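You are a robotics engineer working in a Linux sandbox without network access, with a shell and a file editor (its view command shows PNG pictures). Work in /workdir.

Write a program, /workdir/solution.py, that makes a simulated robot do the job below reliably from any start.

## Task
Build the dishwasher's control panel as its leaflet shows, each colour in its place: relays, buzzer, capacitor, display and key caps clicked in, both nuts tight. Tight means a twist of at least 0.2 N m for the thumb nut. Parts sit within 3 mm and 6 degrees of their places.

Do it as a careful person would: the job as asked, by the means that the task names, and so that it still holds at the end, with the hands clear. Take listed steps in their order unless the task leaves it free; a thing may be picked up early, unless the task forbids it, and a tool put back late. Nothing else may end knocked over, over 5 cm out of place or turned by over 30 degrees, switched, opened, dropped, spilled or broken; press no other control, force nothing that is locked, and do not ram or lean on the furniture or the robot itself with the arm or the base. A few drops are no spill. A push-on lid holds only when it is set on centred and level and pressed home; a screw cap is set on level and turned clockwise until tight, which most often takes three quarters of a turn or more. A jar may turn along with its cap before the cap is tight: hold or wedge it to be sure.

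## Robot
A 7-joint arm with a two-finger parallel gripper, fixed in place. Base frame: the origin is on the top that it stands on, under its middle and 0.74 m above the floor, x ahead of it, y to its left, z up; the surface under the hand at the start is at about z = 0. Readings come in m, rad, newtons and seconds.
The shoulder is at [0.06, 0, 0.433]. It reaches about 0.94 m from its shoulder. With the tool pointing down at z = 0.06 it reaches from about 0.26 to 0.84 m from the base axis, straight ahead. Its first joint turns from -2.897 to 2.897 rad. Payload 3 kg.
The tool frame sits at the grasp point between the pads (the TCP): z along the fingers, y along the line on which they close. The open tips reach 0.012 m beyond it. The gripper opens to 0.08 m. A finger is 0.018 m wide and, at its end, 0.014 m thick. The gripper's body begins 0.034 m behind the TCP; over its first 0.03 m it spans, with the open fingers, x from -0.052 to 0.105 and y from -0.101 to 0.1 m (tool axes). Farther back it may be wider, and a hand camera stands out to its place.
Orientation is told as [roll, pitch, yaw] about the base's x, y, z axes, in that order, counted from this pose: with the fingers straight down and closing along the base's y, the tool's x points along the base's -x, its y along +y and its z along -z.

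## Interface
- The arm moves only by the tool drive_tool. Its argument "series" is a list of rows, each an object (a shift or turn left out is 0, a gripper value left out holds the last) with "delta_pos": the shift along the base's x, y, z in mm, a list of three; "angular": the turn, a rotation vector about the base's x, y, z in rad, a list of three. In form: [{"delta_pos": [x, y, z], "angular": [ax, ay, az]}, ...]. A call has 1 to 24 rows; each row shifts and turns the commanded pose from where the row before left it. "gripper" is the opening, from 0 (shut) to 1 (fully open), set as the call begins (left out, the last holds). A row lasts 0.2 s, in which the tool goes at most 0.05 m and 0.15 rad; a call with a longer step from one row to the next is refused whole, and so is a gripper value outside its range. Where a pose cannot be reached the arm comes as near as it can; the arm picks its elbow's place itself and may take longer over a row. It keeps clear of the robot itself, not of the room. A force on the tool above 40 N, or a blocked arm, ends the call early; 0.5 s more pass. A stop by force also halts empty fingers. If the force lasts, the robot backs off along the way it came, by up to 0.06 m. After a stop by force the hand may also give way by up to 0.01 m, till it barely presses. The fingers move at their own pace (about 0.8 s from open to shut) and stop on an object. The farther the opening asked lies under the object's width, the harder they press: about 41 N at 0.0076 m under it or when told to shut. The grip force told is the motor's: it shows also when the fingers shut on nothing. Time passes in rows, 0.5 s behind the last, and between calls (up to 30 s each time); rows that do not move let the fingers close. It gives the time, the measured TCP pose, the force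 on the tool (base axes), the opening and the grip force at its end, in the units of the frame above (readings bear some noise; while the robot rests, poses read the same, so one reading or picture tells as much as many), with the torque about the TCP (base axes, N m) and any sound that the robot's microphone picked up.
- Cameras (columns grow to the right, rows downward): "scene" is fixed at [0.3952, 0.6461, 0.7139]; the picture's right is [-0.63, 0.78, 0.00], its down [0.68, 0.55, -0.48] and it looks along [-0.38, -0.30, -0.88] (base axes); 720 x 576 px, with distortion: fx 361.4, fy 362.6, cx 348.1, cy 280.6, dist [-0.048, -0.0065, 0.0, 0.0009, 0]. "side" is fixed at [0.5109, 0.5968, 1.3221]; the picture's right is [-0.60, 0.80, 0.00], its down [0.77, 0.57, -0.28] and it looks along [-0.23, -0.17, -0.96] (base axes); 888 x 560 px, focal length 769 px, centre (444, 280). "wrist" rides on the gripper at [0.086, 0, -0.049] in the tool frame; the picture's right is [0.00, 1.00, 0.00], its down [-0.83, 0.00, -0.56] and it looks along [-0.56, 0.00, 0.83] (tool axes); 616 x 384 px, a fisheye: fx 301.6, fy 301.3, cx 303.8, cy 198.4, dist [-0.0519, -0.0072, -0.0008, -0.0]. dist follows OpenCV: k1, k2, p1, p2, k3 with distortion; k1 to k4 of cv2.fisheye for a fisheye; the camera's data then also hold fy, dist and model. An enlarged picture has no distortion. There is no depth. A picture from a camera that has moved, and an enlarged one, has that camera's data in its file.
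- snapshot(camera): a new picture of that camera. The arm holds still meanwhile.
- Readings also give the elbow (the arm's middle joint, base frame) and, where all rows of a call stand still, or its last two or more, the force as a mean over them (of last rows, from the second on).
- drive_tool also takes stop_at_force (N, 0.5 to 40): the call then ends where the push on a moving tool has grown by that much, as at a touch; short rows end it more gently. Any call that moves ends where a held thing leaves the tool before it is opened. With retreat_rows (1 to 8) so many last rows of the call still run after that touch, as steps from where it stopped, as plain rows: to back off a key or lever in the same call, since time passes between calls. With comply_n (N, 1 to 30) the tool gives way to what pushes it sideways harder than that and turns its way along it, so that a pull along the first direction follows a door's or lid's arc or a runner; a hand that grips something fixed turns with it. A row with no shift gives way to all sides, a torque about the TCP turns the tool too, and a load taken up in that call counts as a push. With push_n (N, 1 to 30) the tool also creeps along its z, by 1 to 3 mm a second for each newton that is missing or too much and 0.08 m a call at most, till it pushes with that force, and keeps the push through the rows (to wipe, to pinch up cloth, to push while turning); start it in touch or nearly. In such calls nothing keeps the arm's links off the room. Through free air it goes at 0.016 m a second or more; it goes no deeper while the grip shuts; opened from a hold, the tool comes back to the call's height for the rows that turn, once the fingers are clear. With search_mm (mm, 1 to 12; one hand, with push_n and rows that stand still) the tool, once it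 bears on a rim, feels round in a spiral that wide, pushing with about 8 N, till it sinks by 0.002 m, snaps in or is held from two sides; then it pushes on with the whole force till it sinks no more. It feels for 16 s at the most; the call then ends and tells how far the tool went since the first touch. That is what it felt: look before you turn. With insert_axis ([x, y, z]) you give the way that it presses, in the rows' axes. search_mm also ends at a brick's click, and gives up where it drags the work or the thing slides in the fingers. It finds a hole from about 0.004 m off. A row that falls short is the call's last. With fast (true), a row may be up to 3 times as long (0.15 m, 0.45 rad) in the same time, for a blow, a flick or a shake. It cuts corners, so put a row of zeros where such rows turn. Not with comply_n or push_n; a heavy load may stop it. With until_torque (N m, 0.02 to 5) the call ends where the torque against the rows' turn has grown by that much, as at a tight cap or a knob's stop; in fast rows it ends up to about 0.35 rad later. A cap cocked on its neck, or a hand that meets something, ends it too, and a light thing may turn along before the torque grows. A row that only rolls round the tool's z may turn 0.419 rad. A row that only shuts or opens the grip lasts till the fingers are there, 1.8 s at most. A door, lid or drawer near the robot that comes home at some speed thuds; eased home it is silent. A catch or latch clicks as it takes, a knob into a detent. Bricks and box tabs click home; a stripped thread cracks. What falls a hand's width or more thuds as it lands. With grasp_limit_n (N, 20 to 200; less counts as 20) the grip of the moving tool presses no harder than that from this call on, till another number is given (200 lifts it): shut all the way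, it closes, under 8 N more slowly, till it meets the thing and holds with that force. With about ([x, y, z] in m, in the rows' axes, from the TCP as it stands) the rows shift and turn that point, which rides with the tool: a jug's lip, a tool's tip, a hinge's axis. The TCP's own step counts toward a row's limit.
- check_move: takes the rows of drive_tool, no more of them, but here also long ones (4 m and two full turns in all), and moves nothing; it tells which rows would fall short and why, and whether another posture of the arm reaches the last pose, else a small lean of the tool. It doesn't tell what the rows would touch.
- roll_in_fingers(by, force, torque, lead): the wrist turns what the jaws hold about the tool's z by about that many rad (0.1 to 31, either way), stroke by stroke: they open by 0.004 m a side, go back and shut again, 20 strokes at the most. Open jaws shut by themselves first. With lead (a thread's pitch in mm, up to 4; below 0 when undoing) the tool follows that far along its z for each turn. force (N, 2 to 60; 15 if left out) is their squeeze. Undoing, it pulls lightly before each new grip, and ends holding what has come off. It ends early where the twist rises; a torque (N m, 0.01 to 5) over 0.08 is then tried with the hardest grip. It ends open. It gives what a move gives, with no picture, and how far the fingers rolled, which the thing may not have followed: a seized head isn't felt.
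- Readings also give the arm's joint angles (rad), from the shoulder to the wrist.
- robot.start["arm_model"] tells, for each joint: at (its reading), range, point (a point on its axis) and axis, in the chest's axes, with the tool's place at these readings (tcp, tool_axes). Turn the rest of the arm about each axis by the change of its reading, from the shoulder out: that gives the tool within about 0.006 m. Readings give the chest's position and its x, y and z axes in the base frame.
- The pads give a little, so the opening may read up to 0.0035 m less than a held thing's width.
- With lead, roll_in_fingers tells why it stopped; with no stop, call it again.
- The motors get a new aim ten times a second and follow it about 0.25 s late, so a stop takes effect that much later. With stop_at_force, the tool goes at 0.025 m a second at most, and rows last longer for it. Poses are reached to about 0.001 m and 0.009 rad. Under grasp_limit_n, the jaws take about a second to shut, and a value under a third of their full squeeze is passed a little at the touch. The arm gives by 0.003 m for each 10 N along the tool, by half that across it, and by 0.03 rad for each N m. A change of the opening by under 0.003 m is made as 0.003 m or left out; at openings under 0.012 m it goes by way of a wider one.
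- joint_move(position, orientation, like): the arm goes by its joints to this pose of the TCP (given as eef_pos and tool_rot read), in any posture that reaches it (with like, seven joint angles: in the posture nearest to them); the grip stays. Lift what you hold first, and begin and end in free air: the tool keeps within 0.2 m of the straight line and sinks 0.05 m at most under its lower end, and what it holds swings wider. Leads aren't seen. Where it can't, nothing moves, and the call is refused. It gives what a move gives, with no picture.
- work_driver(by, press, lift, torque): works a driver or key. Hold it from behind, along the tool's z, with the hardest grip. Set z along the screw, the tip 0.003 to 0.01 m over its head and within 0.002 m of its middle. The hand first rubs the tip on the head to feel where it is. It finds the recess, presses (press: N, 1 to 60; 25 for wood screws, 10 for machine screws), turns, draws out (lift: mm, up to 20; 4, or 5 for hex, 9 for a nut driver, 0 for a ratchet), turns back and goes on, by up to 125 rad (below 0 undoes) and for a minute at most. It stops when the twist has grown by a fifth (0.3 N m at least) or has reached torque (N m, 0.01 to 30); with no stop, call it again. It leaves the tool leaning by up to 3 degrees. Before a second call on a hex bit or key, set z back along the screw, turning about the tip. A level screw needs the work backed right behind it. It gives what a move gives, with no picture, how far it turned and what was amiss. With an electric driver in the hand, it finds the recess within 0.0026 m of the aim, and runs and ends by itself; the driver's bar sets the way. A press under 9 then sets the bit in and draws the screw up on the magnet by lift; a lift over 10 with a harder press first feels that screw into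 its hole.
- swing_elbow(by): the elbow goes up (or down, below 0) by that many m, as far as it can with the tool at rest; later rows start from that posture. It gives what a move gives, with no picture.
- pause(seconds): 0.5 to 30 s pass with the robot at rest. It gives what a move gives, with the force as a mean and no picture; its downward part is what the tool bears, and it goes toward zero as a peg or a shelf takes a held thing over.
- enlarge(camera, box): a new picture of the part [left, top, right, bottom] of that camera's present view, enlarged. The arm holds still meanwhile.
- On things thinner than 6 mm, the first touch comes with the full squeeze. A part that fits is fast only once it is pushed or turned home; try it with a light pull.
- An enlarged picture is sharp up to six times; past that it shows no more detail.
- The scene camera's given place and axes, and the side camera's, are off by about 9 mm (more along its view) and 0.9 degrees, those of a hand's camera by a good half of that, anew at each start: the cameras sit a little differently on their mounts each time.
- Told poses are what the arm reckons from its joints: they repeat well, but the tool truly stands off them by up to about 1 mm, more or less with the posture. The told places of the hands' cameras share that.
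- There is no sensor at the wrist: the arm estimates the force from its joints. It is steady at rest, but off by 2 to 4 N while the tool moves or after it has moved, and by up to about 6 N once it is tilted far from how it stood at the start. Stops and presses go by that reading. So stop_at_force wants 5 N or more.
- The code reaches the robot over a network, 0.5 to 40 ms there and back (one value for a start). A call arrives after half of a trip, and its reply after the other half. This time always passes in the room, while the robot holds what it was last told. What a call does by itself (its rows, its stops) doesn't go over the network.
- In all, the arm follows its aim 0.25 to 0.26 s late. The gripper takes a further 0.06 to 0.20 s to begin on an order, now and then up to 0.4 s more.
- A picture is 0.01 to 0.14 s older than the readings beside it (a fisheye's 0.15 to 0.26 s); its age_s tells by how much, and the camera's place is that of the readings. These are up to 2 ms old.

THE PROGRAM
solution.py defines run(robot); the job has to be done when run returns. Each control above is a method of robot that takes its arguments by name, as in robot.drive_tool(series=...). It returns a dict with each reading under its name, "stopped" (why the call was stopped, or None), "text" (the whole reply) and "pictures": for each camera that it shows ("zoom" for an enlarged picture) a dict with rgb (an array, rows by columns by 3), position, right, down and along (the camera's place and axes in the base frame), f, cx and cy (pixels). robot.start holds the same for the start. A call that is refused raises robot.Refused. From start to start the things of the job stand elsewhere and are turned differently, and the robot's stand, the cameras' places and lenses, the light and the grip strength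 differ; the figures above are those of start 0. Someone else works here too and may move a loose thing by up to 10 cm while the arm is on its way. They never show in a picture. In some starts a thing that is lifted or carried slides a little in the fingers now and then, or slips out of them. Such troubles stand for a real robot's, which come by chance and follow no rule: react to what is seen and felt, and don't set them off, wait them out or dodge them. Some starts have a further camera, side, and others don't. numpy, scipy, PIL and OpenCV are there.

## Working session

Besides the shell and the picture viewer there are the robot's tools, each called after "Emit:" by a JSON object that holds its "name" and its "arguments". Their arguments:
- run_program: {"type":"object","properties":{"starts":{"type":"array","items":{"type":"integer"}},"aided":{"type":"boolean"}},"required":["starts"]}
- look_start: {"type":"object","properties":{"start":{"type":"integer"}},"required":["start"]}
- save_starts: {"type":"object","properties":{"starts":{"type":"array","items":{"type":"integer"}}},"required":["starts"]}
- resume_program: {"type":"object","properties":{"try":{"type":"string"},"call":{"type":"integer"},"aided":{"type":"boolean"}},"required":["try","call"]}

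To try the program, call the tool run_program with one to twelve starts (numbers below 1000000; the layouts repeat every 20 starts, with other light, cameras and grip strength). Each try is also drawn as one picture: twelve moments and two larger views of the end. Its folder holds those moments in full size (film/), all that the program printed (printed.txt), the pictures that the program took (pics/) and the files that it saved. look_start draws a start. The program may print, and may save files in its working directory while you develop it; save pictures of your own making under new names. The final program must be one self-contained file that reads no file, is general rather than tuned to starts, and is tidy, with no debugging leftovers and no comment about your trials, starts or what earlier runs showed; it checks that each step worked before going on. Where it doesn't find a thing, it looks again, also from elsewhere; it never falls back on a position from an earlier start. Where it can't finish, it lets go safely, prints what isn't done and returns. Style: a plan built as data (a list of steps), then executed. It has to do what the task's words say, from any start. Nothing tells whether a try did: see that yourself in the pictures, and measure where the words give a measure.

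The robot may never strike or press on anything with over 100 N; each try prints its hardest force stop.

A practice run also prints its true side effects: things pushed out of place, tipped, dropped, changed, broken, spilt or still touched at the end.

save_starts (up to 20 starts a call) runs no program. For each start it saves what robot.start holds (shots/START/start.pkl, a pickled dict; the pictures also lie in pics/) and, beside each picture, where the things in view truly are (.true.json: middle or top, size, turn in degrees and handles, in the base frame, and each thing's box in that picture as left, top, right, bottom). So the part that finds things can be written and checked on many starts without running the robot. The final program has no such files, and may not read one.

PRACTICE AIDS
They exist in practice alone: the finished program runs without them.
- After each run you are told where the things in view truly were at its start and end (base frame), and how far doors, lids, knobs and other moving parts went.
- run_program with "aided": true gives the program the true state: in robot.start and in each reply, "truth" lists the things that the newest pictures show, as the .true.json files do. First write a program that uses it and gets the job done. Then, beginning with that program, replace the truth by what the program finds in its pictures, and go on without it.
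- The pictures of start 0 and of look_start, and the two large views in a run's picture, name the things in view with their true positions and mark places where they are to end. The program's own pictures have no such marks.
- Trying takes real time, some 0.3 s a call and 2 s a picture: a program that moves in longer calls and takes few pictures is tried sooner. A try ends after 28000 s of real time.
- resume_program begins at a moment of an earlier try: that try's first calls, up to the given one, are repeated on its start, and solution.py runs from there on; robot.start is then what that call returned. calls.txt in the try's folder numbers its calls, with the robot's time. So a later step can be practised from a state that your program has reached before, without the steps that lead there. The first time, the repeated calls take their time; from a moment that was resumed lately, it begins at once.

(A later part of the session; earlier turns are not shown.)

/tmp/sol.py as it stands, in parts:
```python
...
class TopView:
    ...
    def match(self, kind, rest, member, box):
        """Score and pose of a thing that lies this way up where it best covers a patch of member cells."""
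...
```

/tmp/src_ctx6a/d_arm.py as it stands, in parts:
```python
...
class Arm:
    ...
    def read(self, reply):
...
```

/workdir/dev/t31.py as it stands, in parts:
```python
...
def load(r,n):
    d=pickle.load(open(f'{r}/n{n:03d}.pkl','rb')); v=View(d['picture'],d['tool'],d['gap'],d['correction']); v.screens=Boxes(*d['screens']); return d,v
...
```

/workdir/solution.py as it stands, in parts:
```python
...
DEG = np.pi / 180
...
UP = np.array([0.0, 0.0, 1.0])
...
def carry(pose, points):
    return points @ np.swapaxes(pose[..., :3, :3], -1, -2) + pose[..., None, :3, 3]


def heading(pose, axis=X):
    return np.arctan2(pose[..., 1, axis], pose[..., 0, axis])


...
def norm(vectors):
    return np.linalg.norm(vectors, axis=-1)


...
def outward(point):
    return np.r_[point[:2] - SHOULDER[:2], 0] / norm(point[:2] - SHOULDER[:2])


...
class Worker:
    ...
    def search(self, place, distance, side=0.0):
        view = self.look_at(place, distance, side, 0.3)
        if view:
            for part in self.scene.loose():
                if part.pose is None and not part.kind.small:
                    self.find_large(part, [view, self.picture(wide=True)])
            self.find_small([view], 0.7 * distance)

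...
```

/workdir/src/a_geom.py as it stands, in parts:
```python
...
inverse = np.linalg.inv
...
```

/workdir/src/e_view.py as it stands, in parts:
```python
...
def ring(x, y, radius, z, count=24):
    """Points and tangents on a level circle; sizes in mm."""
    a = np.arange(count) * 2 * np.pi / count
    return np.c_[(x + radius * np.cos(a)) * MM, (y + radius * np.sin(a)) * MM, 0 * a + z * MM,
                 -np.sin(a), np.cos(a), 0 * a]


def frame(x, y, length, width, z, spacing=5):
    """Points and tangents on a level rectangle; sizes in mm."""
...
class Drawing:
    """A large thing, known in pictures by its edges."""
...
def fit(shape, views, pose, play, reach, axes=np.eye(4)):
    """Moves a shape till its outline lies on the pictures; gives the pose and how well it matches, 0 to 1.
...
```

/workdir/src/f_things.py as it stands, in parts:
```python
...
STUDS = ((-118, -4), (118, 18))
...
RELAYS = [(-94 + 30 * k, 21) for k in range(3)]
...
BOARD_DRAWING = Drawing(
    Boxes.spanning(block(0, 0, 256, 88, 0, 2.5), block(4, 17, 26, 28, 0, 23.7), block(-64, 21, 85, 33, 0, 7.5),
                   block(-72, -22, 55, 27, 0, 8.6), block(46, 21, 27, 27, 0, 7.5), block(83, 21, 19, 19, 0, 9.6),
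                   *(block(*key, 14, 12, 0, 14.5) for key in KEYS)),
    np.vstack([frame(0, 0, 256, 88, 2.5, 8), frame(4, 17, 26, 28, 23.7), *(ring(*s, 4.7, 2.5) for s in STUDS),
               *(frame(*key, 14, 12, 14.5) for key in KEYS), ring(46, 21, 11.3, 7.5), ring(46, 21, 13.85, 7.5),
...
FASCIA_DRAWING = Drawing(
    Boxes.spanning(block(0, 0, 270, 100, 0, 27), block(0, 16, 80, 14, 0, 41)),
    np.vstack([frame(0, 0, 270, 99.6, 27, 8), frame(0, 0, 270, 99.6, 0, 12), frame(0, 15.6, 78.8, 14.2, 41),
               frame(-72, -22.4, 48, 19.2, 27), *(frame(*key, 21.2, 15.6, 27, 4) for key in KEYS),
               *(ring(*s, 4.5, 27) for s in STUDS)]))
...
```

```bash
cd /workdir; cat src/g_find.py; cat src/b_kin.py src/c_route.py
```

```text
# ---------------------------------------------------------------- finding things

CELL = 1.5 * MM
PATCH_PAD = 70
COLOURS = {
    'black': lambda light, red, blue: (blue < 0.5) & (red < 0.15) & (
        (light < -0.25) & (2 * blue - light > 0.8) & (red > -0.45) | (red < -0.22) & (blue > 0.12)),
    'white': lambda light, red, blue: (light > -0.3) & (blue > 0.07) & (blue < 0.45),
    'blue': lambda light, red, blue: (red < -0.28) & (blue > 0.42),
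    'purple': lambda light, red, blue: (red > -0.05) & (blue > 0.38),
    'green': lambda light, red, blue: (red < -0.33) & (blue < 0.08),
    'yellow': lambda light, red, blue: (blue < -0.33) & (red < 0.15 - 0.15 * blue) & (red > -0.25),
    'orange': lambda light, red, blue: (blue < -0.33) & (red > 0.15 - 0.15 * blue),
    'red': lambda light, red, blue: (red > 0.18) & (blue > -0.3) & (blue < 0.38),
}


class TopView:
    """A picture laid flat just over a level floor, with its shades counted from those of the table."""

    def __init__(self, view, centre, half, cell, table=None):
        steps = np.arange(-half, half, cell)
        self.view, self.cell, self.floor = view, cell, centre[Z]
        self.points = centre + np.stack(np.broadcast_arrays(steps[None], steps[:, None], 0.01), -1)
        drop = view.eye[Z] - self.floor
        ground = view.eye + (self.points[::2, ::2] - view.eye) * (drop - 0.002) / max(drop - 0.01, 0.005)
        seen = view.sees(ground.reshape(-1, 3)).reshape(ground.shape[:2])
        self.seen = np.kron(seen, np.ones((2, 2), bool))[:len(steps), :len(steps)]
        self.shades = shades(sample(view.image, view.project(self.points)))
        if table is None:
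            table = np.median(self.shades[self.seen & (norm(self.points - centre) < 0.35)], 0)
        self.table = view.table_shade(table)
        self.shades -= self.table

    def member(self, colour):
        return COLOURS[colour](*np.moveaxis(self.shades, -1, 0)) & self.seen

    def patches(self, colour):
        """The cells of this colour, with marks, bores and glints filled in."""
        member = binary_closing(self.member(colour))
        patches = label(member)[0]
        filled = np.uint8(binary_fill_holes(member))
        for k, box in enumerate(find_objects(patches)):
            cells = np.argwhere(patches[box] == k + 1) + [box[0].start, box[1].start]
            if 40 < len(cells) * (self.cell / MM) ** 2 < 450:
                cv2.fillConvexPoly(filled, cv2.convexHull(np.int32(cells[:, ::-1])), 1)
        if colour in ('black', 'white'):
            vivid = binary_opening(self.member('blue') | self.member('purple'), iterations=2)
            filled &= ~binary_dilation(vivid, iterations=3)
        return binary_opening(filled)

    def template(self, kind, pose):
        """The cells behind which the thing stands, a rim round them, and the place of their corner."""
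        eye, points = self.view.eye, carry(pose, kind.points)
        flat = eye + (points - eye) * (self.points[0, 0, Z] - eye[Z]) / np.minimum(points[:, 2:] - eye[Z], -0.01)
        outline = cv2.convexHull(np.float32((flat - self.points[0, 0])[:, :2] / self.cell))[:, 0]
        corner = np.floor(outline.min(0)).astype(int) - 4
        size = np.minimum(np.ceil(outline.max(0)).astype(int) + 5 - corner, PATCH_PAD)
        fine = cv2.fillConvexPoly(np.zeros(size[::-1] * 4, np.float32), np.int32((outline - corner) * 4 + 2), 1)
        inside = cv2.resize(fine, size.tolist(), interpolation=cv2.INTER_AREA)
        return inside, cv2.dilate(inside, np.ones((7, 7))) - inside, corner

    @staticmethod
    def window(cells, corner, size):
        return cv2.warpAffine(np.float32(cells), np.c_[np.eye(2), -corner], (int(size[0]), int(size[1])))

    def overlap(self, kind, pose, member):
        """How well the thing at this pose and the member cells cover each other, 0 to 1."""
        inside, rim, corner = self.template(kind, pose)
        here, seen = (self.window(cells, corner, inside.shape[::-1]) for cells in (member, self.seen))
        return (inside * here).sum() / ((inside * (0.75 * seen + 0.25)).sum() + (rim * here).sum() + 1e-6)

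    def lay_on(self, kind, rest, member, box):
        """Score and pose of a thing that lies this way up where it best covers a patch of member cells."""
        origin, end = np.array([[box[1].start, box[0].start], [box[1].stop, box[0].stop]])
        patch = self.window(member, origin - PATCH_PAD // 2, end - origin + PATCH_PAD)
        best = (0.0, None)
        for yaw in np.arange(1 if kind.round and upright(rest) else 15) * 12 * DEG:
            pose = shift(*self.points[box].mean((0, 1))[:2], self.floor) @ turn(Z, yaw) @ rest
            inside, rim, corner = self.template(kind, pose)
            scores = cv2.matchTemplate(patch, inside / (inside.sum() + 1e-6) - rim / (rim.sum() + 1e-6), cv2.TM_CCORR)
            _, score, _, place = cv2.minMaxLoc(scores)
            score *= 0.75 + 0.25 * min(1.1 * inside.sum() / member[box].sum(), 1)
            if score > best[0]:
                best = (score, shift(*(place + origin - PATCH_PAD // 2 - corner) * self.cell) @ pose)
        return best

    def guesses(self, parts, member):
        """Odds, kind and pose of what each patch of member cells may be."""
        rest, lies = member.copy(), dict.fromkeys((part.kind, k) for part in parts for k in range(len(part.rests())))
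        for box in find_objects(label(member)[0]):
            for _ in range(3):
                if not 70 < rest[box].sum() * (self.cell / MM) ** 2 < 6000:
                    break
                tries = [(*self.lay_on(kind, kind.rests[k], rest, box), kind, k > 0) for kind, k in lies]
                best, pose, kind, _ = max(tries, key=lambda t: t[0])
                if best < 0.4:
                    break
                yield from ((-0.04 * unusual, *guess[::-1]) for score, *guess, unusual in tries if score > best - 0.12)
                inside, rim, corner = self.template(kind, pose)
                rest &= self.window(inside + rim, -corner, rest.shape) < 0.5

    def sightings(self, colour, parts):
        """Score, kind and pose of each thing that may be one of these parts of one colour."""
        member, found = self.patches(colour), []

        def trued(kind, pose, play):
            spin = 0 if kind.round and upright(pose) else 0.12
            return fit(kind.shape, [self.view], pose, [play, play, 0.0005, 0, 0, spin], 1.6 * play)

        for odds, kind, pose in self.guesses(parts, member):
            pose, match = trued(kind, pose, 0.0025)
            found.append(((self.overlap(kind, pose, member) + match) / 2 + odds, kind, pose))
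        for part in parts:
            kind = part.kind
            if part.pose is not None and self.overlap(kind, part.pose, member) > 0.08:
                usual = lambda pose: not part.tumbled and (pose[Z, Z] if kind is NUT else abs(pose[Z, kind.ups[0]])) > 0.9
                pose, match = max((trued(kind, lie, 0.004) for lie in kind.lookalikes(part.pose)),
                                  key=lambda found: found[1] + 0.1 * usual(found[0]))
                overlap = self.overlap(kind, pose, member)
                found.append((max((overlap + match) / 2 + 0.05, (match - 0.05) * (overlap > 0.15)), kind, pose))
        return found


def right_way_up(kind, pose, view, before, sureness):
    """Of the poses with the same outline, the one that shows the part's mark, or is as before, or has its top up.

    sureness is the weight of the heading before; that of the new heading is given with the pose.
    """
    options = [pose @ flip for flip in (np.eye(4), turn(Z, np.pi), turn(X, np.pi), turn(Y, np.pi))]
    merits = []
    for option in options:
        merit = 0.01 * option[Z, Z]
        if before is not None:
            merit += 0.02 * option[:3, Z] @ before[:3, Z] + (0.02 + sureness / 2) * option[:3, X] @ before[:3, X]
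        if kind.mark:
            bright, dark = (carry(option, points) for points in kind.mark)
            sight = view.eye - bright.mean(0)
            if option[:3, Z] @ sight > 0.25 * norm(sight) and view.sees(bright).all():
                light = [shades(sample(view.image, view.project(points)[None]))[..., 0].mean() for points in (bright, dark)]
                merit += light[0] - light[1] - 0.1
        merits.append(merit)
    best = np.argmax(merits)
    return options[best], np.clip(merits[best] - merits[best ^ 1] - 0.04, 0, 0.15)


def fallen_pose(part, views, spots, seat, table):
    """Score and pose, in any attitude, of the best sighting of a small part on one of the spots or in its seat."""
    kind, is_member = part.kind, COLOURS[part.colour]
    tables = [view.table_shade(table) for view in views]
    circle = ring(0, 0, norm(kind.points).max() / MM + 4, 0, 48)[:, :3]

    def contrast(pose):
        """How far the part's colour fills its outline and stays out of the surround; white must outshine that."""
        margins = []
        for view, shade in zip(views, tables):
            filling, surround = kind.shape.filling(view, pose), sample(view.image, view.project(pose[:3, 3] + circle)[None])[0]
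            if len(filling) > 60:
                filling, surround = (shades(filling) - shade).T, (shades(surround) - shade).T
                inside, outside = is_member(*filling), is_member(*surround)
                if part.colour == 'white':
                    level = np.percentile(surround[0, outside], 75) if outside.any() else np.inf
                    margins.append(np.mean(inside & (filling[0] > level + 0.05)) * (1.3 - 2 * np.mean(surround[2] < 0.07)))
                else:
                    margins.append(inside.mean() - outside.mean())
        return min(margins) if len(margins) > 1 else 0

    def trued(pose, play, swing=60):
        pose, match = fit(kind.shape, views, pose, [play] * 3 + [swing * play] * 3, 1.5 * play)
        return match * min(contrast(pose) / 0.6, 1), pose

    def loose(pose, play):
        score, pose = trued(pose, play)
        return score * (views[0].screens.distance(pose[:3, 3]).min() > 0.004), pose

    if len(views) < 2:
        return 0.0, None
    best = max((trued(shift(z=lift) @ seat, 0.002, 15) for lift in (0, 0.004, 0.008)), key=first)
    note('  fallen seat', best[0], contrast(best[1]), between(seat, best[1]))
    contrasts = np.array([max(contrast(shift(*spot) @ rest) for rest in kind.rests) for spot in spots])
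    lies = [turn(Z, yaw * DEG) @ lie for rest in kind.rests for lie in kind.lookalikes(rest)[:1 + (kind is NUT)]
            for yaw in np.arange(0, 180, 180 if kind.round and upright(rest) else 45)]
    for k in np.argsort(-contrasts)[:8]:
        if contrasts[k] < 0.2 or best[0] > 0.75:
            break
        found = max((loose(shift(*spots[k]) @ lie, 0.005) for lie in lies), key=first)
        for play in (0.005, 0.005, 0.002, 0.002):
            found = max(found, loose(found[1], play), key=first)
        note('  fallen', part.name, spots[k] * 1000, contrasts[k], found[0], contrast(found[1]), found[1][:3, 3] * 1000)
        best = max(best, found, key=first)
    return best


def propped(shape, views, pose, match):
    """The pose and match of a large part that may lie flat at this pose, or with an edge on something."""
    found = [(match + 0.08, pose)]
    for height, roll, pitch in ((0.012, 0.2, 0), (0.012, -0.2, 0), (0.012, 0, 0.08), (0.012, 0, -0.08), (0.03, 0, 0)):
        tilted = pose @ nudge([0, 0, height, roll, pitch, 0])
        for play in (0.012, 0.004):
            tilted, match = fit(shape, views, tilted, np.array([1, 1, 1, 12, 6, 4]) * play, 1.6 * play, tilted)
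        found.append((match, tilted))
    return max(found, key=first)[::-1]


def find_slabs(top, member, size, count=3):
    """Poses of the rectangles of this size that best fill the member cells and leave a free rim."""
    points, seen, cell = top.points, top.seen, top.cell
    inner = np.round(np.array(size) / cell).astype(int) | 1
    outer = inner + 2 * round(0.012 / cell)
    maps = np.dstack([member & seen, seen]).astype(np.float32)
    middle = (np.array(member.shape) - 1) / 2
    found = []
    for yaw in np.arange(0, 180, 3):
        warp = cv2.getRotationMatrix2D(middle.tolist(), float(yaw), 1)
        turned_maps = cv2.warpAffine(maps, warp, member.shape)
        inside, whole = (cv2.boxFilter(turned_maps, -1, box.tolist(), normalize=False, borderType=cv2.BORDER_CONSTANT)
                         for box in (inner, outer))
        rim = whole - inside
        score = (inside[..., 0] / (0.7 * inside[..., 1] + 0.3 * inner.prod())
                 - (rim[..., 0] + 30) / (rim[..., 1] + 30))
        row, col = np.unravel_index(np.argmax(score), score.shape)
        x, y = points[0, 0, :2] + cell * (cv2.invertAffineTransform(warp) @ [col, row, 1])
        found.append((score[row, col], shift(x, y) @ turn(Z, yaw * DEG)))
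    best = []
    for score, pose in sorted(found, key=lambda f: -f[0]):
        if score > 0.3 and all(norm(pose[:2, 3] - other[:2, 3]) > 0.08 for _, other in best):
            best.append((score, pose))
    return best[:count]


def calibrate(views, panel, correction):
    """The housing's pose and the camera's true seat on the hand, from pictures of the housing."""
    mount = views[0].lens
    starts = [fit(HOUSING, [view], panel, [0.006, 0.006, 0.004, 0.01, 0.01, 0.02], 0.012)[0] for view in views]
    prior = np.array([0.1, 0.1, 2e-4, 2e-4, 2e-4, 1] + [0.005] * 3 + [0.01] * 3)
    total = np.zeros(12)
    for reach in np.array([1.5, 1.5, 1.2, 1.0, 1.0]) * MM:
        traces = [t for t in (HOUSING.trace(view, start, reach) for view, start in zip(views, starts)) if t]
        peaks, weights = np.concatenate([t.peaks(1.5) for t in traces], 1)

        def moved(step):
            for view in views:
                view.correct(correction @ mount @ nudge((total + step)[6:]) @ inverse(mount))
            return np.concatenate([t.moved(panel @ nudge((total + step)[:6])) for t in traces])

        for _ in range(2):
            now, jacobian = slopes(moved, 12)
            total = total + robust_step(peaks - now, jacobian, weights, max(np.median(abs(peaks - now)), 1), prior, total)
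        misses = peaks - moved(np.zeros(12))
        starts = [panel @ nudge(total[:6])] * len(views)
    return starts[0], correction @ mount @ nudge(total[6:]) @ inverse(mount), np.mean(abs(misses) < 1)


# ---------------------------------------------------------------- the robot's body

SHOULDER = np.array([0.06, 0.0, 0.433])
UPPER_ARM = np.array([0.0825, 0.0, 0.316])
FOREARM = np.array([-0.0825, 0.0, 0.384])
WRIST = np.array([-0.088, 0.0, 0.207])
JOINT_RANGE = np.array([[-2.862, 2.862], [-1.727, 1.727], [-2.862, 2.862], [0.105, 3.036],
                        [-2.862, 2.862], [-0.575, 3.124], [-3.647, 2.076]])


def link_poses(q):
    """Poses of the upper arm, the forearm, the wrist and the tool at the joint angles q."""
    q = np.moveaxis(q, -1, 0)
    upper = shift(*SHOULDER) @ turn(Z, q[0]) @ turn(Y, q[1]) @ turn(Z, q[2])
    fore = upper @ shift(*UPPER_ARM) @ turn(Y, q[3]) @ shift(*FOREARM) @ turn(Z, q[4])
    wrist = fore @ turn(Y, q[5])
    return upper, fore, wrist, wrist @ shift(*WRIST) @ turn(Z, q[6])


def tool_pose(q):
    return link_poses(q)[3]


def joint_room(q):
    return np.minimum(q - JOINT_RANGE[:, 0], JOINT_RANGE[:, 1] - q)


def outward(point):
    return np.r_[point[:2] - SHOULDER[:2], 0] / norm(point[:2] - SHOULDER[:2])


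def within_reach(tools):
    """Which of the tool poses the stretched arm gets to."""
    x, y, z = np.moveaxis(carry(inverse(tools), SHOULDER[None])[..., 0, :], -1, 0)
    return np.hypot(np.hypot(x, y) - abs(WRIST[X]), z + WRIST[Z]) < norm(UPPER_ARM) + norm(FOREARM) - 0.004


def postures_for(tool, spacing=4 * DEG):
    """All sets of joint angles that put the tool at this pose, sampled along the last joint."""
    q7 = np.arange(*JOINT_RANGE[6], spacing)
    wrist = tool @ turn(Z, -q7) @ shift(*-WRIST)
    span = wrist[:, :3, 3] - SHOULDER
    a, b = norm(UPPER_ARM), norm(FOREARM)
    bend = (norm(span) ** 2 - a * a - b * b) / (2 * a * b)
    q4 = (np.arctan2(UPPER_ARM[X], UPPER_ARM[Z]) - np.arctan2(FOREARM[X], FOREARM[Z])
          + np.arccos(bend.clip(-1, 1)))
    u = turn(Y, -q4)[:, :3, :3] @ UPPER_ARM + FOREARM
    w = np.einsum('nij,ni->nj', wrist[:, :3, :3], span)
    sine = -w[:, Y] / (u[:, X] + 1e-12)
    good = (abs(bend) < 1) & (abs(sine) < 1)
    q7, wrist, q4, u, w, first = (v[good] for v in (q7, wrist, q4, u, w, np.arcsin(sine.clip(-1, 1))))
    found = []
    for q5 in (first, wrap(np.pi - first)):
        q6 = wrap(np.arctan2(u[:, X] * np.cos(q5), u[:, Z]) - np.arctan2(w[:, X], w[:, Z]))
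        r = wrist @ turn(Y, -q6) @ turn(Z, -q5) @ turn(Y, -q4)
        for s in (1, -1):
            found.append(np.c_[np.arctan2(s * r[:, 1, 2], s * r[:, 0, 2]), s * np.arccos(r[:, 2, 2].clip(-1, 1)),
                               np.arctan2(s * r[:, 2, 1], -s * r[:, 2, 0]), q4, q5, q6, q7])
    found = np.concatenate(found)
    return found[joint_room(found).min(1) > 0]


def column(x, y, radius, z0, z1):
    """An upright cylinder as four crossed boxes; sizes in mm."""
    slat = Boxes.spanning((-radius, radius, -0.42 * radius, 0.42 * radius, z0, z1))
    return sum((slat.at(shift(x * MM, y * MM) @ turn(Z, k * np.pi / 4)) for k in range(4)), NOTHING)


STAND = (Boxes.spanning((-200, 146, -129, 213, 73, 100), (-95, 80, -95, 95, 100, 125), (-95, 60, -60, 60, 100, 200))
         + column(0, 0, 110, 0, 73) + column(60, 0, 89, 100, 200) + column(60, 0, 60, 200, 380)
         + column(-164, 169, 32, 100, 1200))
ARM_BALLS = [np.array(balls) * MM for balls in (
    [(0, 0, 150, 58), (10, 0, 220, 60), (60, 50, 290, 60), (82, 60, 316, 60), (82, -60, 316, 60)],
    [(0, -30, -340, 60), (0, 0, -280, 60), (0, 0, -220, 58), (0, 55, -180, 42), (0, 85, -130, 30),
     (0, 90, -80, 32), (0, 75, 0, 55)],
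    [(0, 0, 0, 55), (-88, 0, -42, 48), (-88, 0, 10, 50), (-88, 0, 60, 48)])]
HUB_BALLS = np.array([(0, 70, 0, 60), (0, -70, 0, 60), (0, 0, 0, 58), (0, -30, -70, 58)]) * MM
PALM = (Boxes.spanning((-21, 21, -102, 102, -42, -34), (-26, 26, -102, 102, -60, -42), (-32, 32, -103, 103, -112, -60),
                       (-52, -21, -19, 19, -84, -42), (26, 90, -12, 12, -98, -62), (-80, -40, -25, 25, -140, -110))
        + Boxes.spanning((-15, 15, -21, 21, -15, 16)).at(shift(0.0977, 0, -0.0645) @ turn(Y, -0.597)))
TIP = 12 * MM


def hand(opening):
    half = opening / 2 / MM
    finger = Boxes.spanning((-9, 9, half, half + 14, -8, 12), (-10, 10, half + 2, half + 20, -20, -8),
                            (-10.5, 10.5, half + 4, half + 26, -34, -20))
    return finger + finger.at(turn(Z, np.pi)) + PALM


def arm_clearance(q, obstacles):
    """For each posture the least gap between the arm's links and the obstacles or the shoulder."""
    centres = np.concatenate([carry(pose, balls[:, :3]) for pose, balls in zip(link_poses(q), ARM_BALLS)], 1)
    radii = np.concatenate(ARM_BALLS)[:, 3]
    hub = carry(shift(*SHOULDER) @ turn(Z, q[:, 0]), HUB_BALLS[:, :3])
    to_hub = norm(centres[:, -8:, None] - hub[:, None]) - radii[-8:, None] - HUB_BALLS[:, 3]
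    return np.minimum((obstacles.distance(centres).min(2) - radii).min(1), to_hub.min((1, 2)))


# ---------------------------------------------------------------- postures and routes

JOINT_WEIGHTS = np.array([1.0, 1.0, 1.0, 1.0, 0.7, 0.6, 0.3])
LINK_GAP = 4 * MM
TABLE = Boxes.spanning((-2000, 2000, -2000, 2000, -100, 0))


def posture_costs(q, obstacles, near):
    """Low for postures with the elbow up, room in each joint and air round the links."""
    upper = link_poses(q)[0]
    elbow = carry(upper, UPPER_ARM[None])[:, 0] - SHOULDER
    gap = arm_clearance(q, obstacles[obstacles.corners()[..., Z].max(1) > 0.07] + TABLE)
    cost = ((np.maximum(1 - joint_room(q) / 0.25, 0) ** 2).sum(1) * 3 + 4 * abs(upper[:, Z, Y]) ** 2
            + 3 * np.maximum(1 - gap / 0.04, 0) ** 2 + 4 * np.maximum(0.15 - elbow[:, Z], 0)
            + 0.25 * norm((q - near) * JOINT_WEIGHTS) + 0.3 * abs(q[:, 2]))
    return np.where((gap > LINK_GAP) & (joint_room(q).min(1) > 0.025) & (q[:, 1] > -1.0), cost, np.inf)


def follow(q, tool):
    """The posture that the arm comes to when its tool goes straight from posture q to this pose."""
    start = tool_pose(q)
    way, spin = between(start, tool)
    count = int(max(norm(way) / 0.03, norm(spin) / 0.2)) + 1
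    for goal in [*blend(start, tool, np.arange(1, count + 1) / count), tool, tool]:
        poses = tool_pose(np.vstack([q, q + 1e-5 * np.eye(7)]))
        spins = poses[1:, :3, :3] @ poses[0, :3, :3].T
        jacobian = np.c_[poses[1:, :3, 3] - poses[0, :3, 3], spins[:, [2, 0, 1], [1, 2, 0]]].T / 1e-5
        weights = np.clip(joint_room(q) / 0.2, 0.1, 1)
        q = q + weights * np.linalg.lstsq(jacobian * weights, np.concatenate(between(poses[0], goal)), 1e-3)[0]
    reached = norm(np.concatenate(between(tool_pose(q), tool))) < 5e-4
    return q if reached and joint_room(q).min() > 0.015 else None


def best_posture(poses, obstacles, near):
    """Cost and postures for a run of tool poses that the arm can go through, or None."""
    q = postures_for(poses[0])
    if not len(q):
        return None
    costs = posture_costs(q, obstacles, near)
    for _ in range(3):
        k = np.argmin(costs)
        if np.isinf(costs[k]):
            break
        run = [q[k]]
        while run[-1] is not None and len(run) < len(poses):
            run.append(follow(run[-1], poses[len(run)]))
        if run[-1] is not None:
            cost = posture_costs(np.array(run), obstacles, near).max()
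            if np.isfinite(cost):
                return cost, run
        costs[norm(q - q[k]) < 0.7] = np.inf
    return None


def route(start, goal, body, obstacles, margin=0.015):
    """Postures to go through, so that the links and the body on the tool keep clear."""
    obstacles = obstacles + TABLE
    ends = body.clearance(tool_pose(np.array([start, goal])), obstacles)
    link_ends = arm_clearance(np.array([start, goal]), obstacles)

    def free(a, b):
        q = np.linspace(a, b, int(norm((b - a) * JOINT_WEIGHTS) / 0.025) + 3)
        away = np.array([norm((q - end) * JOINT_WEIGHTS) for end in (start, goal)])
        wanted = np.minimum((ends[:, None] - 1.5 * MM + 0.03 * away).min(0), margin)
        return ((body.clearance(tool_pose(q), obstacles) >= wanted).all()
                and arm_clearance(q[::2], obstacles).min() >= min(link_ends.min() - 2 * MM, margin))

    def stray(q, wild):
        """A posture near q: with the tool higher and farther out, or, if wild, anywhere."""
        if wild:
            return np.clip(q + chance.normal(size=7) * 0.2 / JOINT_WEIGHTS, *(JOINT_RANGE + [0.05, -0.05]).T)
        tool = tool_pose(q)
        way = chance.uniform(-0.03, 0.09) * outward(tool[:3, 3]) + chance.uniform(-0.02, (0.02, 0.02, 0.12))
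        return follow(q, shift(*way) @ tool)

    def shortened(path):
        if len(path) == 1:
            return []
        leap = next((k for k in range(len(path) - 1, 1, -1) if free(path[0], path[k])), 1)
        return [path[leap]] + shortened(path[leap:])

    if free(start, goal):
        return [goal]
    most = tool_pose(np.array([start, goal]))[:, Z, 2:].max(0) + 0.2
    chance, trees = np.random.default_rng(0), ([[start]], [[goal]])
    for attempt in range(1500):
        own, other = trees[attempt % 2], trees[1 - attempt % 2]
        path = own[chance.integers(len(own))]
        q = stray(path[-1], attempt > 60 and attempt % 3 > 0)
        if q is not None and (tool_pose(q)[Z, 2:] < most).all() and free(path[-1], q):
            own.append(path + [q])
            for rest in sorted(other, key=lambda rest: norm((rest[-1] - q) * JOINT_WEIGHTS))[:1] + other[-1:]:
                if free(q, rest[-1]):
                    return shortened((own[-1] + rest[::-1])[::-1 if attempt % 2 else 1])
    return None
```

```bash
cd /workdir; export OMP_NUM_THREADS=1 OPENBLAS_NUM_THREADS=1; cat > dev/t35.py <<'EOF'
exec(open('/workdir/dev/t31.py').read().split("if __name__")[0])
def board(ky,dy):
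    K=[(-22+30*k,ky) for k in range(5)]
    return Drawing(BOARD_DRAWING.boxes,np.vstack([frame(0, 0, 256, 88, 2.5, 8), frame(4, 17, 26, 28, 23.7), *(ring(*s, 4.7, 2.5) for s in STUDS),
               *(frame(*key, 14, 12, 14.5) for key in K), ring(46, 21, 11.3, 7.5), ring(46, 21, 13.85, 7.5),
               ring(83, 21, 7.3, 9.6), ring(83, 21, 9.85, 9.6),
               *(frame(*relay, 20.8 + w, 28.8 + w, 7.5) for relay in RELAYS for w in (0, 4)),
               *(frame(-72, dy, 50.8 + w, 22.8 + w, 8.6) for w in (0, 4))]))
def fascia(ky,l,w,dy):
    K=[(-22+30*k,ky) for k in range(5)]
    return Drawing(FASCIA_DRAWING.boxes,np.vstack([frame(0, 0, 270, 99.6, 27, 8), frame(0, 0, 270, 99.6, 0, 12), frame(0, 15.6, 78.8, 14.2, 41),
               frame(-72, dy, 48, 19.2, 27), *(frame(*key, l, w, 27, 4) for key in K),
               *(ring(*s, 4.5, 27) for s in STUDS)]))
V={'circuit board':{str(a):board(*a) for a in ((-22,-22),(-22.5,-22.5),(-23,-23))},
   'fascia':{str(a):fascia(*a) for a in ((-22,21.2,15.6,-22.4),(-23,21.2,15.6,-23),(-23,21.2,17.2,-23),(-22.5,21.2,16.4,-22.7),(-23,20.8,16.8,-23))}}
import collections; acc=collections.defaultdict(list)
for r in sys.argv[1:]:
    panel,_=pickle.load(open(r+'/scene.pkl','rb'))
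    for l in open(r+'/log.txt'):
        m=re.match(r'c\d+ #(\d+) (seated|refit) (circuit board|fascia) ',l)
        if m:
            d,v=load(r,int(m.group(1)))
            for k,s in V[m.group(3)].items():
                p,mt=fit(s,[v],d['poses'][0],[.002,.002,.001,.003,.003,.005],.003,d['poses'][0])
                acc[m.group(3),k].append((mt*100,*((inverse(d['poses'][0])@p)[:3,3]*1000)))
np.set_printoptions(precision=2)
for k,v in acc.items(): print(k,len(v),np.mean(v,0))
EOF
python3 dev/t35.py runs/033_start*
```

```text
('circuit board', '(-22, -22)') 22 [69.13  0.07  0.23  0.09]
('circuit board', '(-22.5, -22.5)') 22 [69.71 -0.    0.04  0.01]
('circuit board', '(-23, -23)') 22 [71.03  0.02 -0.13 -0.05]
('fascia', '(-22, 21.2, 15.6, -22.4)') 23 [76.04  0.04 -0.01 -0.06]
('fascia', '(-23, 21.2, 15.6, -23)') 23 [63.15  0.11  0.08 -0.22]
('fascia', '(-23, 21.2, 17.2, -23)') 23 [79.72  0.06  0.05 -0.12]
('fascia', '(-22.5, 21.2, 16.4, -22.7)') 23 [77.87  0.08  0.02 -0.13]
('fascia', '(-23, 20.8, 16.8, -23)') 23 [71.18  0.08  0.06 -0.12]
```

```bash
cd /workdir; export OMP_NUM_THREADS=1 OPENBLAS_NUM_THREADS=1; cat > dev/t36.py <<'EOF'
exec(open('/workdir/solution.py').read())
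import sys,glob,pickle,re,ast
np.set_printoptions(precision=2,suppress=True,linewidth=200)
rows=[]
for r in sys.argv[2:]:
    try: panel,_=pickle.load(open(r+'/scene.pkl','rb'))
    except Exception: continue
    L=[l for l in open(r+'/log.txt') if '  grasp' not in l and 'REFUSED' not in l]
    for i,l in enumerate(L):
        m=re.match(r'c\d+ #(\d+) in hand (.*?) [\d.]+ \[([^\]]*)\]mm',l)
        if not m or i+1>=len(L) or 'lower' not in L[i+1] or not re.search(sys.argv[1],m.group(2)): continue
        d=pickle.load(open(f'{r}/n{int(m.group(1)):03d}.pkl','rb')); name=m.group(2)
        j=i+1; ev=''
        while j<len(L)-1 and 'down' not in L[j] and 'TROUBLE' not in L[j] and ('lower' in L[j] or 'feel' in L[j]):
            ev+=('F' if 'feel' in L[j] else 's' if 'stopped' in L[j] else '.'); last=L[j] if 'lower' in L[j] else last; j+=1
        if 'TROUBLE' in L[j]: continue
        e=np.array(re.search(r'\[([^\]]*)\]mm',L[j] if 'down' in L[j] else last).group(1).split(),float)
        tool=d['tool']; hx=tool[:3,X]*[1,1,0]; hx/=norm(hx); hy=np.cross(hx,UP)
        o=outward(tool[:3,3]); t=np.cross(UP,o)
        rows.append((e[:2],np.array([panel[:2,0],panel[:2,1],hx[:2],hy[:2],o[:2],t[:2]]).T,ev,np.array(m.group(3).split(),float)))
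for sel,nm in ((lambda ev:True,'all'),(lambda ev:'F' in ev and ev[0]=='s','searched')):
    R=[r for r in rows if sel(r[2])]
    if not R: continue
    A=np.vstack([r[1] for r in R]); b=np.concatenate([r[0] for r in R])
    for cols in ([0,1,2,3],[0,1,2,3,4,5]):
        x=np.linalg.lstsq(A[:,cols],b,rcond=None)[0]; print(nm,len(R),'panel x,y hand x,y out,tan',x,'res',np.std(b-A[:,cols]@x).round(2),'raw',np.sqrt(np.mean(b**2)).round(2))
print('vision shift',np.mean([r[3] for r in rows],0),np.std([r[3] for r in rows],0))
EOF
for k in 'key cap' relay 'buzzer|capacitor' display nut; do echo $k; python3 dev/t36.py "$k" runs/033_start* runs/032_start*; done
```

```text
key cap
all 134 panel x,y hand x,y out,tan [ 0.2  -0.65 -0.83  0.03] res 0.76 raw 1.15
all 134 panel x,y hand x,y out,tan [ 0.13 -0.63 -0.82  0.02 -0.03 -0.1 ] res 0.76 raw 1.15
searched 81 panel x,y hand x,y out,tan [ 0.27 -0.86 -1.15  0.07] res 0.74 raw 1.43
searched 81 panel x,y hand x,y out,tan [ 0.28 -0.77 -1.13  0.07 -0.13 -0.  ] res 0.74 raw 1.43
vision shift [ 0.06 -0.18 -0.26] [1.1  0.53 0.81]
relay
all 56 panel x,y hand x,y out,tan [ 0.26  0.17 -0.36  0.27] res 0.78 raw 0.86
all 56 panel x,y hand x,y out,tan [-0.1   0.41 -0.4   0.23 -0.42 -0.37] res 0.75 raw 0.86
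searched 19 panel x,y hand x,y out,tan [ 0.39  0.02 -0.74  0.11] res 0.82 raw 0.97
searched 19 panel x,y hand x,y out,tan [ 0.63  0.36 -0.67  0.06 -0.43  0.3 ] res 0.79 raw 0.97
vision shift [-0.01 -0.11  0.16] [0.69 0.54 0.79]
buzzer|capacitor
all 36 panel x,y hand x,y out,tan [ 0.47 -0.13 -0.57  0.19] res 0.95 raw 1.1
all 36 panel x,y hand x,y out,tan [ 0.09 -0.   -0.58  0.14 -0.09 -0.52] res 0.93 raw 1.1
searched 12 panel x,y hand x,y out,tan [ 0.12  0.13 -1.25 -0.18] res 1.03 raw 1.38
searched 12 panel x,y hand x,y out,tan [-0.7  -0.3  -1.27 -0.35  0.86 -0.94] res 0.85 raw 1.38
vision shift [-0.36 -0.11 -0.01] [1.93 0.54 1.25]
display
all 18 panel x,y hand x,y out,tan [ 0.38 -0.81 -0.62 -0.  ] res 0.69 raw 1.19
all 18 panel x,y hand x,y out,tan [ 0.12 -0.59 -0.54 -0.02 -0.45 -0.21] res 0.66 raw 1.19
searched 17 panel x,y hand x,y out,tan [ 0.38 -0.81 -0.63 -0.  ] res 0.71 raw 1.2
searched 17 panel x,y hand x,y out,tan [ 0.11 -0.59 -0.54 -0.02 -0.46 -0.21] res 0.68 raw 1.2
vision shift [-0.18 -0.17  0.3 ] [0.65 0.41 1.09]
nut
all 36 panel x,y hand x,y out,tan [ 0.24 -0.04  1.05 -0.16] res 0.74 raw 1.09
all 36 panel x,y hand x,y out,tan [-0.03 -0.15  1.06 -0.15  0.14 -0.36] res 0.72 raw 1.09
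searched 19 panel x,y hand x,y out,tan [ 0.31  0.03  1.47 -0.05] res 0.82 raw 1.39
searched 19 panel x,y hand x,y out,tan [ 0.1  -0.21  1.4  -0.05  0.18 -0.36] res 0.8 raw 1.39
vision shift [-0.04  0.13  0.08] [0.29 0.54 0.58]
```

```bash
cd /workdir; export OMP_NUM_THREADS=1 OPENBLAS_NUM_THREADS=1; cat dev/t32.py; cat > dev/t37.py <<'EOF'
exec(open('/workdir/solution.py').read())
import sys,glob,pickle,re,ast
np.set_printoptions(precision=1,suppress=True,linewidth=200)
for r in sys.argv[1:]:
    panel,lf=pickle.load(open(r+'/scene.pkl','rb'))
    calls={int(m.group(2)):int(m.group(1)) for m in (re.match(r'c(\d+) #(\d+)',l) for l in open(r+'/log.txt')) if m}
    last=None; out=[]
    for f in sorted(glob.glob(r+'/n*.pkl')):
        for o in pickle.load(open(f,'rb'))['truth'] or []:
            if 'leaflet' in o['name']:
                k=(tuple(o['centre']),o['yaw'])
                if k!=last: out.append((calls.get(int(f[-7:-4])),k))
                last=k
    c=None if lf is None else carry(lf,np.array([[0,.0961,.132]]))[0]*1000
    print(r[-10:],'est',c,None if lf is None else round(heading(lf)/DEG,1),out)
EOF
python3 dev/t37.py runs/033_start* runs/032_start*
```

```text
exec(open('/workdir/solution.py').read())
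import sys,glob,pickle,re,ast
np.set_printoptions(precision=0,suppress=True,linewidth=200)
for r in sys.argv[1:]:
    panel,leaf=pickle.load(open(r+'/scene.pkl','rb')); log=open(r+'/log.txt').read()
    print('==',r[-2:],None if leaf is None else (inverse(panel)@leaf)[:3,3]*1000)
    B=LEAFLET.boxes.at(panel@LEAFLET_PLACE if leaf is None else leaf); ev=[]; last=None
    for f in sorted(glob.glob(r+'/n*.pkl')):
        d=pickle.load(open(f,'rb')); t=[t for t in d['truth'] or [] if 'leaflet' in t['name']]
        if t:
            c=np.array(t[0]['centre']); n=int(f[-7:-4]); call=int(re.search(r'c(\d+) #%d '%n,log).group(1))
            if last is None or norm(c-last[0])>.0015: ev.append((call,'   LEAF since c%s'%(last and last[1]),c*1000,t[0]['yaw'])); last=[c,call]
            last[1]=call
    for l in open(r+'/moves.txt'):
        c,k,q0,q1,like,gap=ast.literal_eval(l); q0,q1=np.array(q0),np.array(q1)
        Q=np.linspace(q0,q1,30)
        hb=hand(gap); gh=np.array([hb[i:i+1].clearance(tool_pose(Q),B,.05).min() for i in range(len(hb.halves))])
        centres=np.concatenate([carry(p,b[:,:3]) for p,b in zip(link_poses(Q),ARM_BALLS)],1); ga=(B.distance(centres).min(2)-np.concatenate(ARM_BALLS)[:,3]).min(0)
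        dev=abs(q1-np.array(like)).max() if k=='joint_move' else 0
        if min(gh.min(),ga.min())<float(__import__('os').environ.get('G',.012)): ev.append((c,k[:5],'hand%d %.0f'%(gh.argmin(),gh.min()*1000),'ball%d %.0f'%(ga.argmin(),ga.min()*1000),'dq %.2f dev %.2f'%(abs(q1-q0).max(),dev)))
    for e in sorted(ev,key=lambda e:e[0]): print(*e)
33_start42 est [574.4 248.7 132. ] -89.8 [(55, ((0.572, 0.25, 0.133), -90.0)), (160, ((0.573, 0.249, 0.133), -90.0))]
33_start44 est [573.8 355.4 131.8] -90.0 [(42, ((0.572, 0.35, 0.133), -90.0)), (681, ((0.573, 0.349, 0.133), -90.0)), (988, ((0.576, 0.351, 0.133), -89.0)), (1039, ((0.58, 0.357, 0.133), -88.0))]
33_start48 est [ 408.8 -404.4  131.2] -135.0 [(45, ((0.404, -0.404, 0.133), -135.0)), (417, ((0.404, -0.405, 0.133), -135.0))]
33_start50 est [ 575.  -295.6  132. ] -90.0 [(32, ((0.572, -0.3, 0.133), -90.0)), (47, ((0.574, -0.301, 0.133), -91.0))]
33_start53 est [ 409.  -403.8  131.9] -135.0 [(65, ((0.405, -0.405, 0.133), -135.0)), (81, ((0.406, -0.405, 0.133), -135.0)), (438, ((0.407, -0.408, 0.133), -135.0))]
33_start57 est [ 332.5 -480.2  132. ] -134.9 [(43, ((0.333, -0.475, 0.133), -135.0)), (99, ((0.334, -0.475, 0.133), -135.0))]
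33_start58 est [ 407.4 -406.6  130.7] -135.0 [(61, ((0.389, -0.418, 0.133), -135.0)), (144, ((0.392, -0.418, 0.133), -136.0)), (503, ((0.397, -0.417, 0.133), -135.0))]
33_start59 est [474.1 352.5 132. ] -89.9 [(48, ((0.472, 0.35, 0.133), -90.0))]
33_start61 est [ 391.2 -400.1  132.2] -134.6 [(44, ((0.37, -0.416, 0.133), -135.0))]
33_start63 est [ 409.5 -404.8  132. ] -134.6 [(46, ((0.404, -0.404, 0.133), -135.0)), (286, ((0.407, -0.406, 0.133), -136.0))]
32_start43 est [ 406.1 -407.4  132.8] -135.2 [(41, ((0.404, -0.404, 0.133), -135.0))]
32_start45 est [573.8 247.8 132.1] -89.9 [(57, ((0.572, 0.25, 0.133), -90.0)), (747, ((0.572, 0.251, 0.133), -90.0))]
32_start47 est [ 551.1 -196.   131.7] -89.9 [(44, ((0.548, -0.199, 0.133), -90.0)), (119, ((0.55, -0.201, 0.133), -90.0))]
32_start51 est [ 404.5 -401.4  132.6] -133.7 [(42, ((0.404, -0.397, 0.133), -134.0)), (794, ((0.404, -0.398, 0.133), -133.0))]
32_start52 est [ 574.7 -196.7  132. ] -90.0 [(43, ((0.572, -0.2, 0.133), -90.0)), (240, ((0.572, -0.199, 0.133), -90.0)), (843, ((0.578, -0.198, 0.133), -89.0))]
32_start54 est [ 479.7 -332.3  131.4] -134.9 [(43, ((0.475, -0.334, 0.133), -135.0)), (590, ((0.476, -0.334, 0.133), -135.0))]
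32_start55 est [572.2  88.2 131.5] -89.9 [(78, ((0.57, 0.085, 0.133), -90.0))]
32_start56 est [563.4 410.3 132.1] -90.1 [(41, ((0.561, 0.41, 0.133), -90.0)), (178, ((0.561, 0.411, 0.133), -90.0)), (186, ((0.562, 0.408, 0.133), -90.0)), (209, ((0.566, 0.408, 0.133), -91.0)), (708, ((0.568, 0.413, 0.133), -91.0))]
```

```bash
cd /workdir; export OMP_NUM_THREADS=1 OPENBLAS_NUM_THREADS=1; python3 - <<'EOF'
import json,glob
for s in range(20):
    for f in sorted(glob.glob(f'shots/{s}/pics/*.true.json')):
        d=json.load(open(f)); d=d if isinstance(d,list) else d.get('things',d)
        t=[o for o in d if 'leaflet' in o['name']]
        if t: print(s,t[0]['centre'],t[0]['yaw']); break
EOF
G=0.02 python3 dev/t32.py runs/033_start58 runs/033_start44 runs/032_start52 runs/033_start53 | head -120
```

```text
2 [0.572, 0.25, 0.133] -90.0
3 [0.404, -0.404, 0.133] -135.0
4 [0.572, 0.35, 0.133] -90.0
7 [0.548, -0.199, 0.133] -90.0
8 [0.404, -0.404, 0.133] -135.0
9 [0.572, 0.3, 0.133] -90.0
10 [0.572, -0.3, 0.133] -90.0
11 [0.404, -0.397, 0.133] -134.0
12 [0.572, -0.2, 0.133] -90.0
13 [0.404, -0.404, 0.133] -135.0
15 [0.57, 0.085, 0.133] -90.0
17 [0.333, -0.475, 0.133] -135.0
18 [0.404, -0.404, 0.133] -135.0
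19 [0.472, 0.35, 0.133] -90.0
== 58 [ -1. 236.   0.]
61    LEAF since cNone [ 389. -418.  133.] -135.0
140 joint hand6 19 ball15 79 dq 0.69 dev 0.01
144    LEAF since c132 [ 392. -418.  133.] -136.0
214 drive hand12 15 ball15 102 dq 0.10 dev 0.00
215 drive hand12 15 ball15 102 dq 0.00 dev 0.00
216 drive hand12 15 ball15 102 dq 0.10 dev 0.00
241 drive hand6 8 ball15 110 dq 0.11 dev 0.00
242 drive hand6 8 ball15 109 dq 0.00 dev 0.00
243 drive hand6 8 ball15 109 dq 0.11 dev 0.00
278 joint hand12 18 ball15 110 dq 0.26 dev 0.03
282 drive hand12 18 ball15 110 dq 0.00 dev 0.00
283 drive hand12 18 ball15 110 dq 0.00 dev 0.00
284 drive hand12 12 ball15 99 dq 0.10 dev 0.00
285 drive hand12 12 ball15 99 dq 0.00 dev 0.00
286 drive hand12 12 ball15 99 dq 0.10 dev 0.00
287 joint hand12 19 ball15 112 dq 0.54 dev 0.02
490 joint hand9 19 ball15 65 dq 0.68 dev 0.03
494 drive hand9 19 ball15 65 dq 0.00 dev 0.00
495 drive hand9 19 ball15 65 dq 0.00 dev 0.00
496 drive hand11 14 ball11 47 dq 0.08 dev 0.00
497 drive hand11 12 ball11 47 dq 0.00 dev 0.00
498 drive hand11 12 ball11 47 dq 0.08 dev 0.00
499 joint hand9 20 ball15 66 dq 0.84 dev 0.01
503    LEAF since c493 [ 397. -417.  133.] -135.0
== 44 [ -5. 236.   0.]
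42    LEAF since cNone [572. 350. 133.] -90.0
84 joint hand0 15 ball15 112 dq 0.39 dev 0.00
88 drive hand0 15 ball15 111 dq 0.00 dev 0.00
89 drive hand0 15 ball15 111 dq 0.01 dev 0.00
90 drive hand1 6 ball15 92 dq 0.10 dev 0.00
91 drive hand2 9 ball15 92 dq 0.00 dev 0.00
92 drive hand2 9 ball15 92 dq 0.10 dev 0.00
93 joint hand0 19 ball15 112 dq 0.62 dev 0.04
144 drive hand6 20 ball15 122 dq 0.10 dev 0.00
145 drive hand6 20 ball15 122 dq 0.00 dev 0.00
963 joint hand8 10 ball15 69 dq 0.35 dev 0.02
967 drive hand8 10 ball15 52 dq 0.09 dev 0.00
968 drive hand8 10 ball15 52 dq 0.00 dev 0.00
969 drive hand8 9 ball15 52 dq 0.09 dev 0.00
970 drive hand8 9 ball15 69 dq 0.00 dev 0.00
971 joint hand8 9 ball15 69 dq 0.59 dev 0.02
988    LEAF since c955 [576. 351. 133.] -89.0
1009 drive hand12 9 ball15 96 dq 0.10 dev 0.00
1010 drive hand12 9 ball15 96 dq 0.00 dev 0.00
1011 drive hand12 9 ball15 96 dq 0.10 dev 0.00
1014 joint hand8 16 ball15 58 dq 0.25 dev 0.00
1018 drive hand11 12 ball15 36 dq 0.11 dev 0.00
1019 drive hand11 12 ball15 36 dq 0.00 dev 0.00
1020 drive hand11 12 ball15 36 dq 0.11 dev 0.00
1021 drive hand8 16 ball15 57 dq 0.00 dev 0.00
1022 joint hand8 17 ball15 57 dq 0.21 dev 0.00
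1039    LEAF since c1006 [580. 357. 133.] -88.0
1092 drive hand8 16 ball15 96 dq 0.12 dev 0.00
1093 drive hand8 16 ball15 96 dq 0.00 dev 0.00
1094 drive hand8 16 ball15 96 dq 0.12 dev 0.00
== 52 [ -3. 236.   0.]
43    LEAF since cNone [ 572. -200.  133.] -90.0
247 joint hand6 19 ball15 122 dq 1.10 dev 0.02
843    LEAF since c833 [ 578. -198.  133.] -89.0
== 53 [ -3. 236.   0.]
65    LEAF since cNone [ 405. -405.  133.] -135.0
78 joint hand8 15 ball15 99 dq 0.48 dev 0.01
82 drive hand8 15 ball15 99 dq 0.00 dev 0.00
83 drive hand8 15 ball15 99 dq 0.00 dev 0.00
84 drive hand8 14 ball15 87 dq 0.09 dev 0.00
85 drive hand8 14 ball15 87 dq 0.00 dev 0.00
86 drive hand8 14 ball15 87 dq 0.10 dev 0.00
87 joint hand8 14 ball15 99 dq 0.53 dev 0.01
212 joint hand7 20 ball15 99 dq 0.56 dev 0.03
435 joint hand9 18 ball15 67 dq 0.41 dev 0.02
438    LEAF since c426 [ 407. -408.  133.] -135.0
439 drive hand9 18 ball15 67 dq 0.00 dev 0.00
440 drive hand9 18 ball15 67 dq 0.01 dev 0.00
441 drive hand9 14 ball15 52 dq 0.09 dev 0.00
442 drive hand9 14 ball15 52 dq 0.00 dev 0.00
443 drive hand9 14 ball15 52 dq 0.10 dev 0.00
1025 drive hand6 9 ball15 114 dq 0.17 dev 0.00
1026 drive hand6 9 ball15 114 dq 0.00 dev 0.00
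1027 drive hand6 9 ball15 114 dq 0.17 dev 0.00
```

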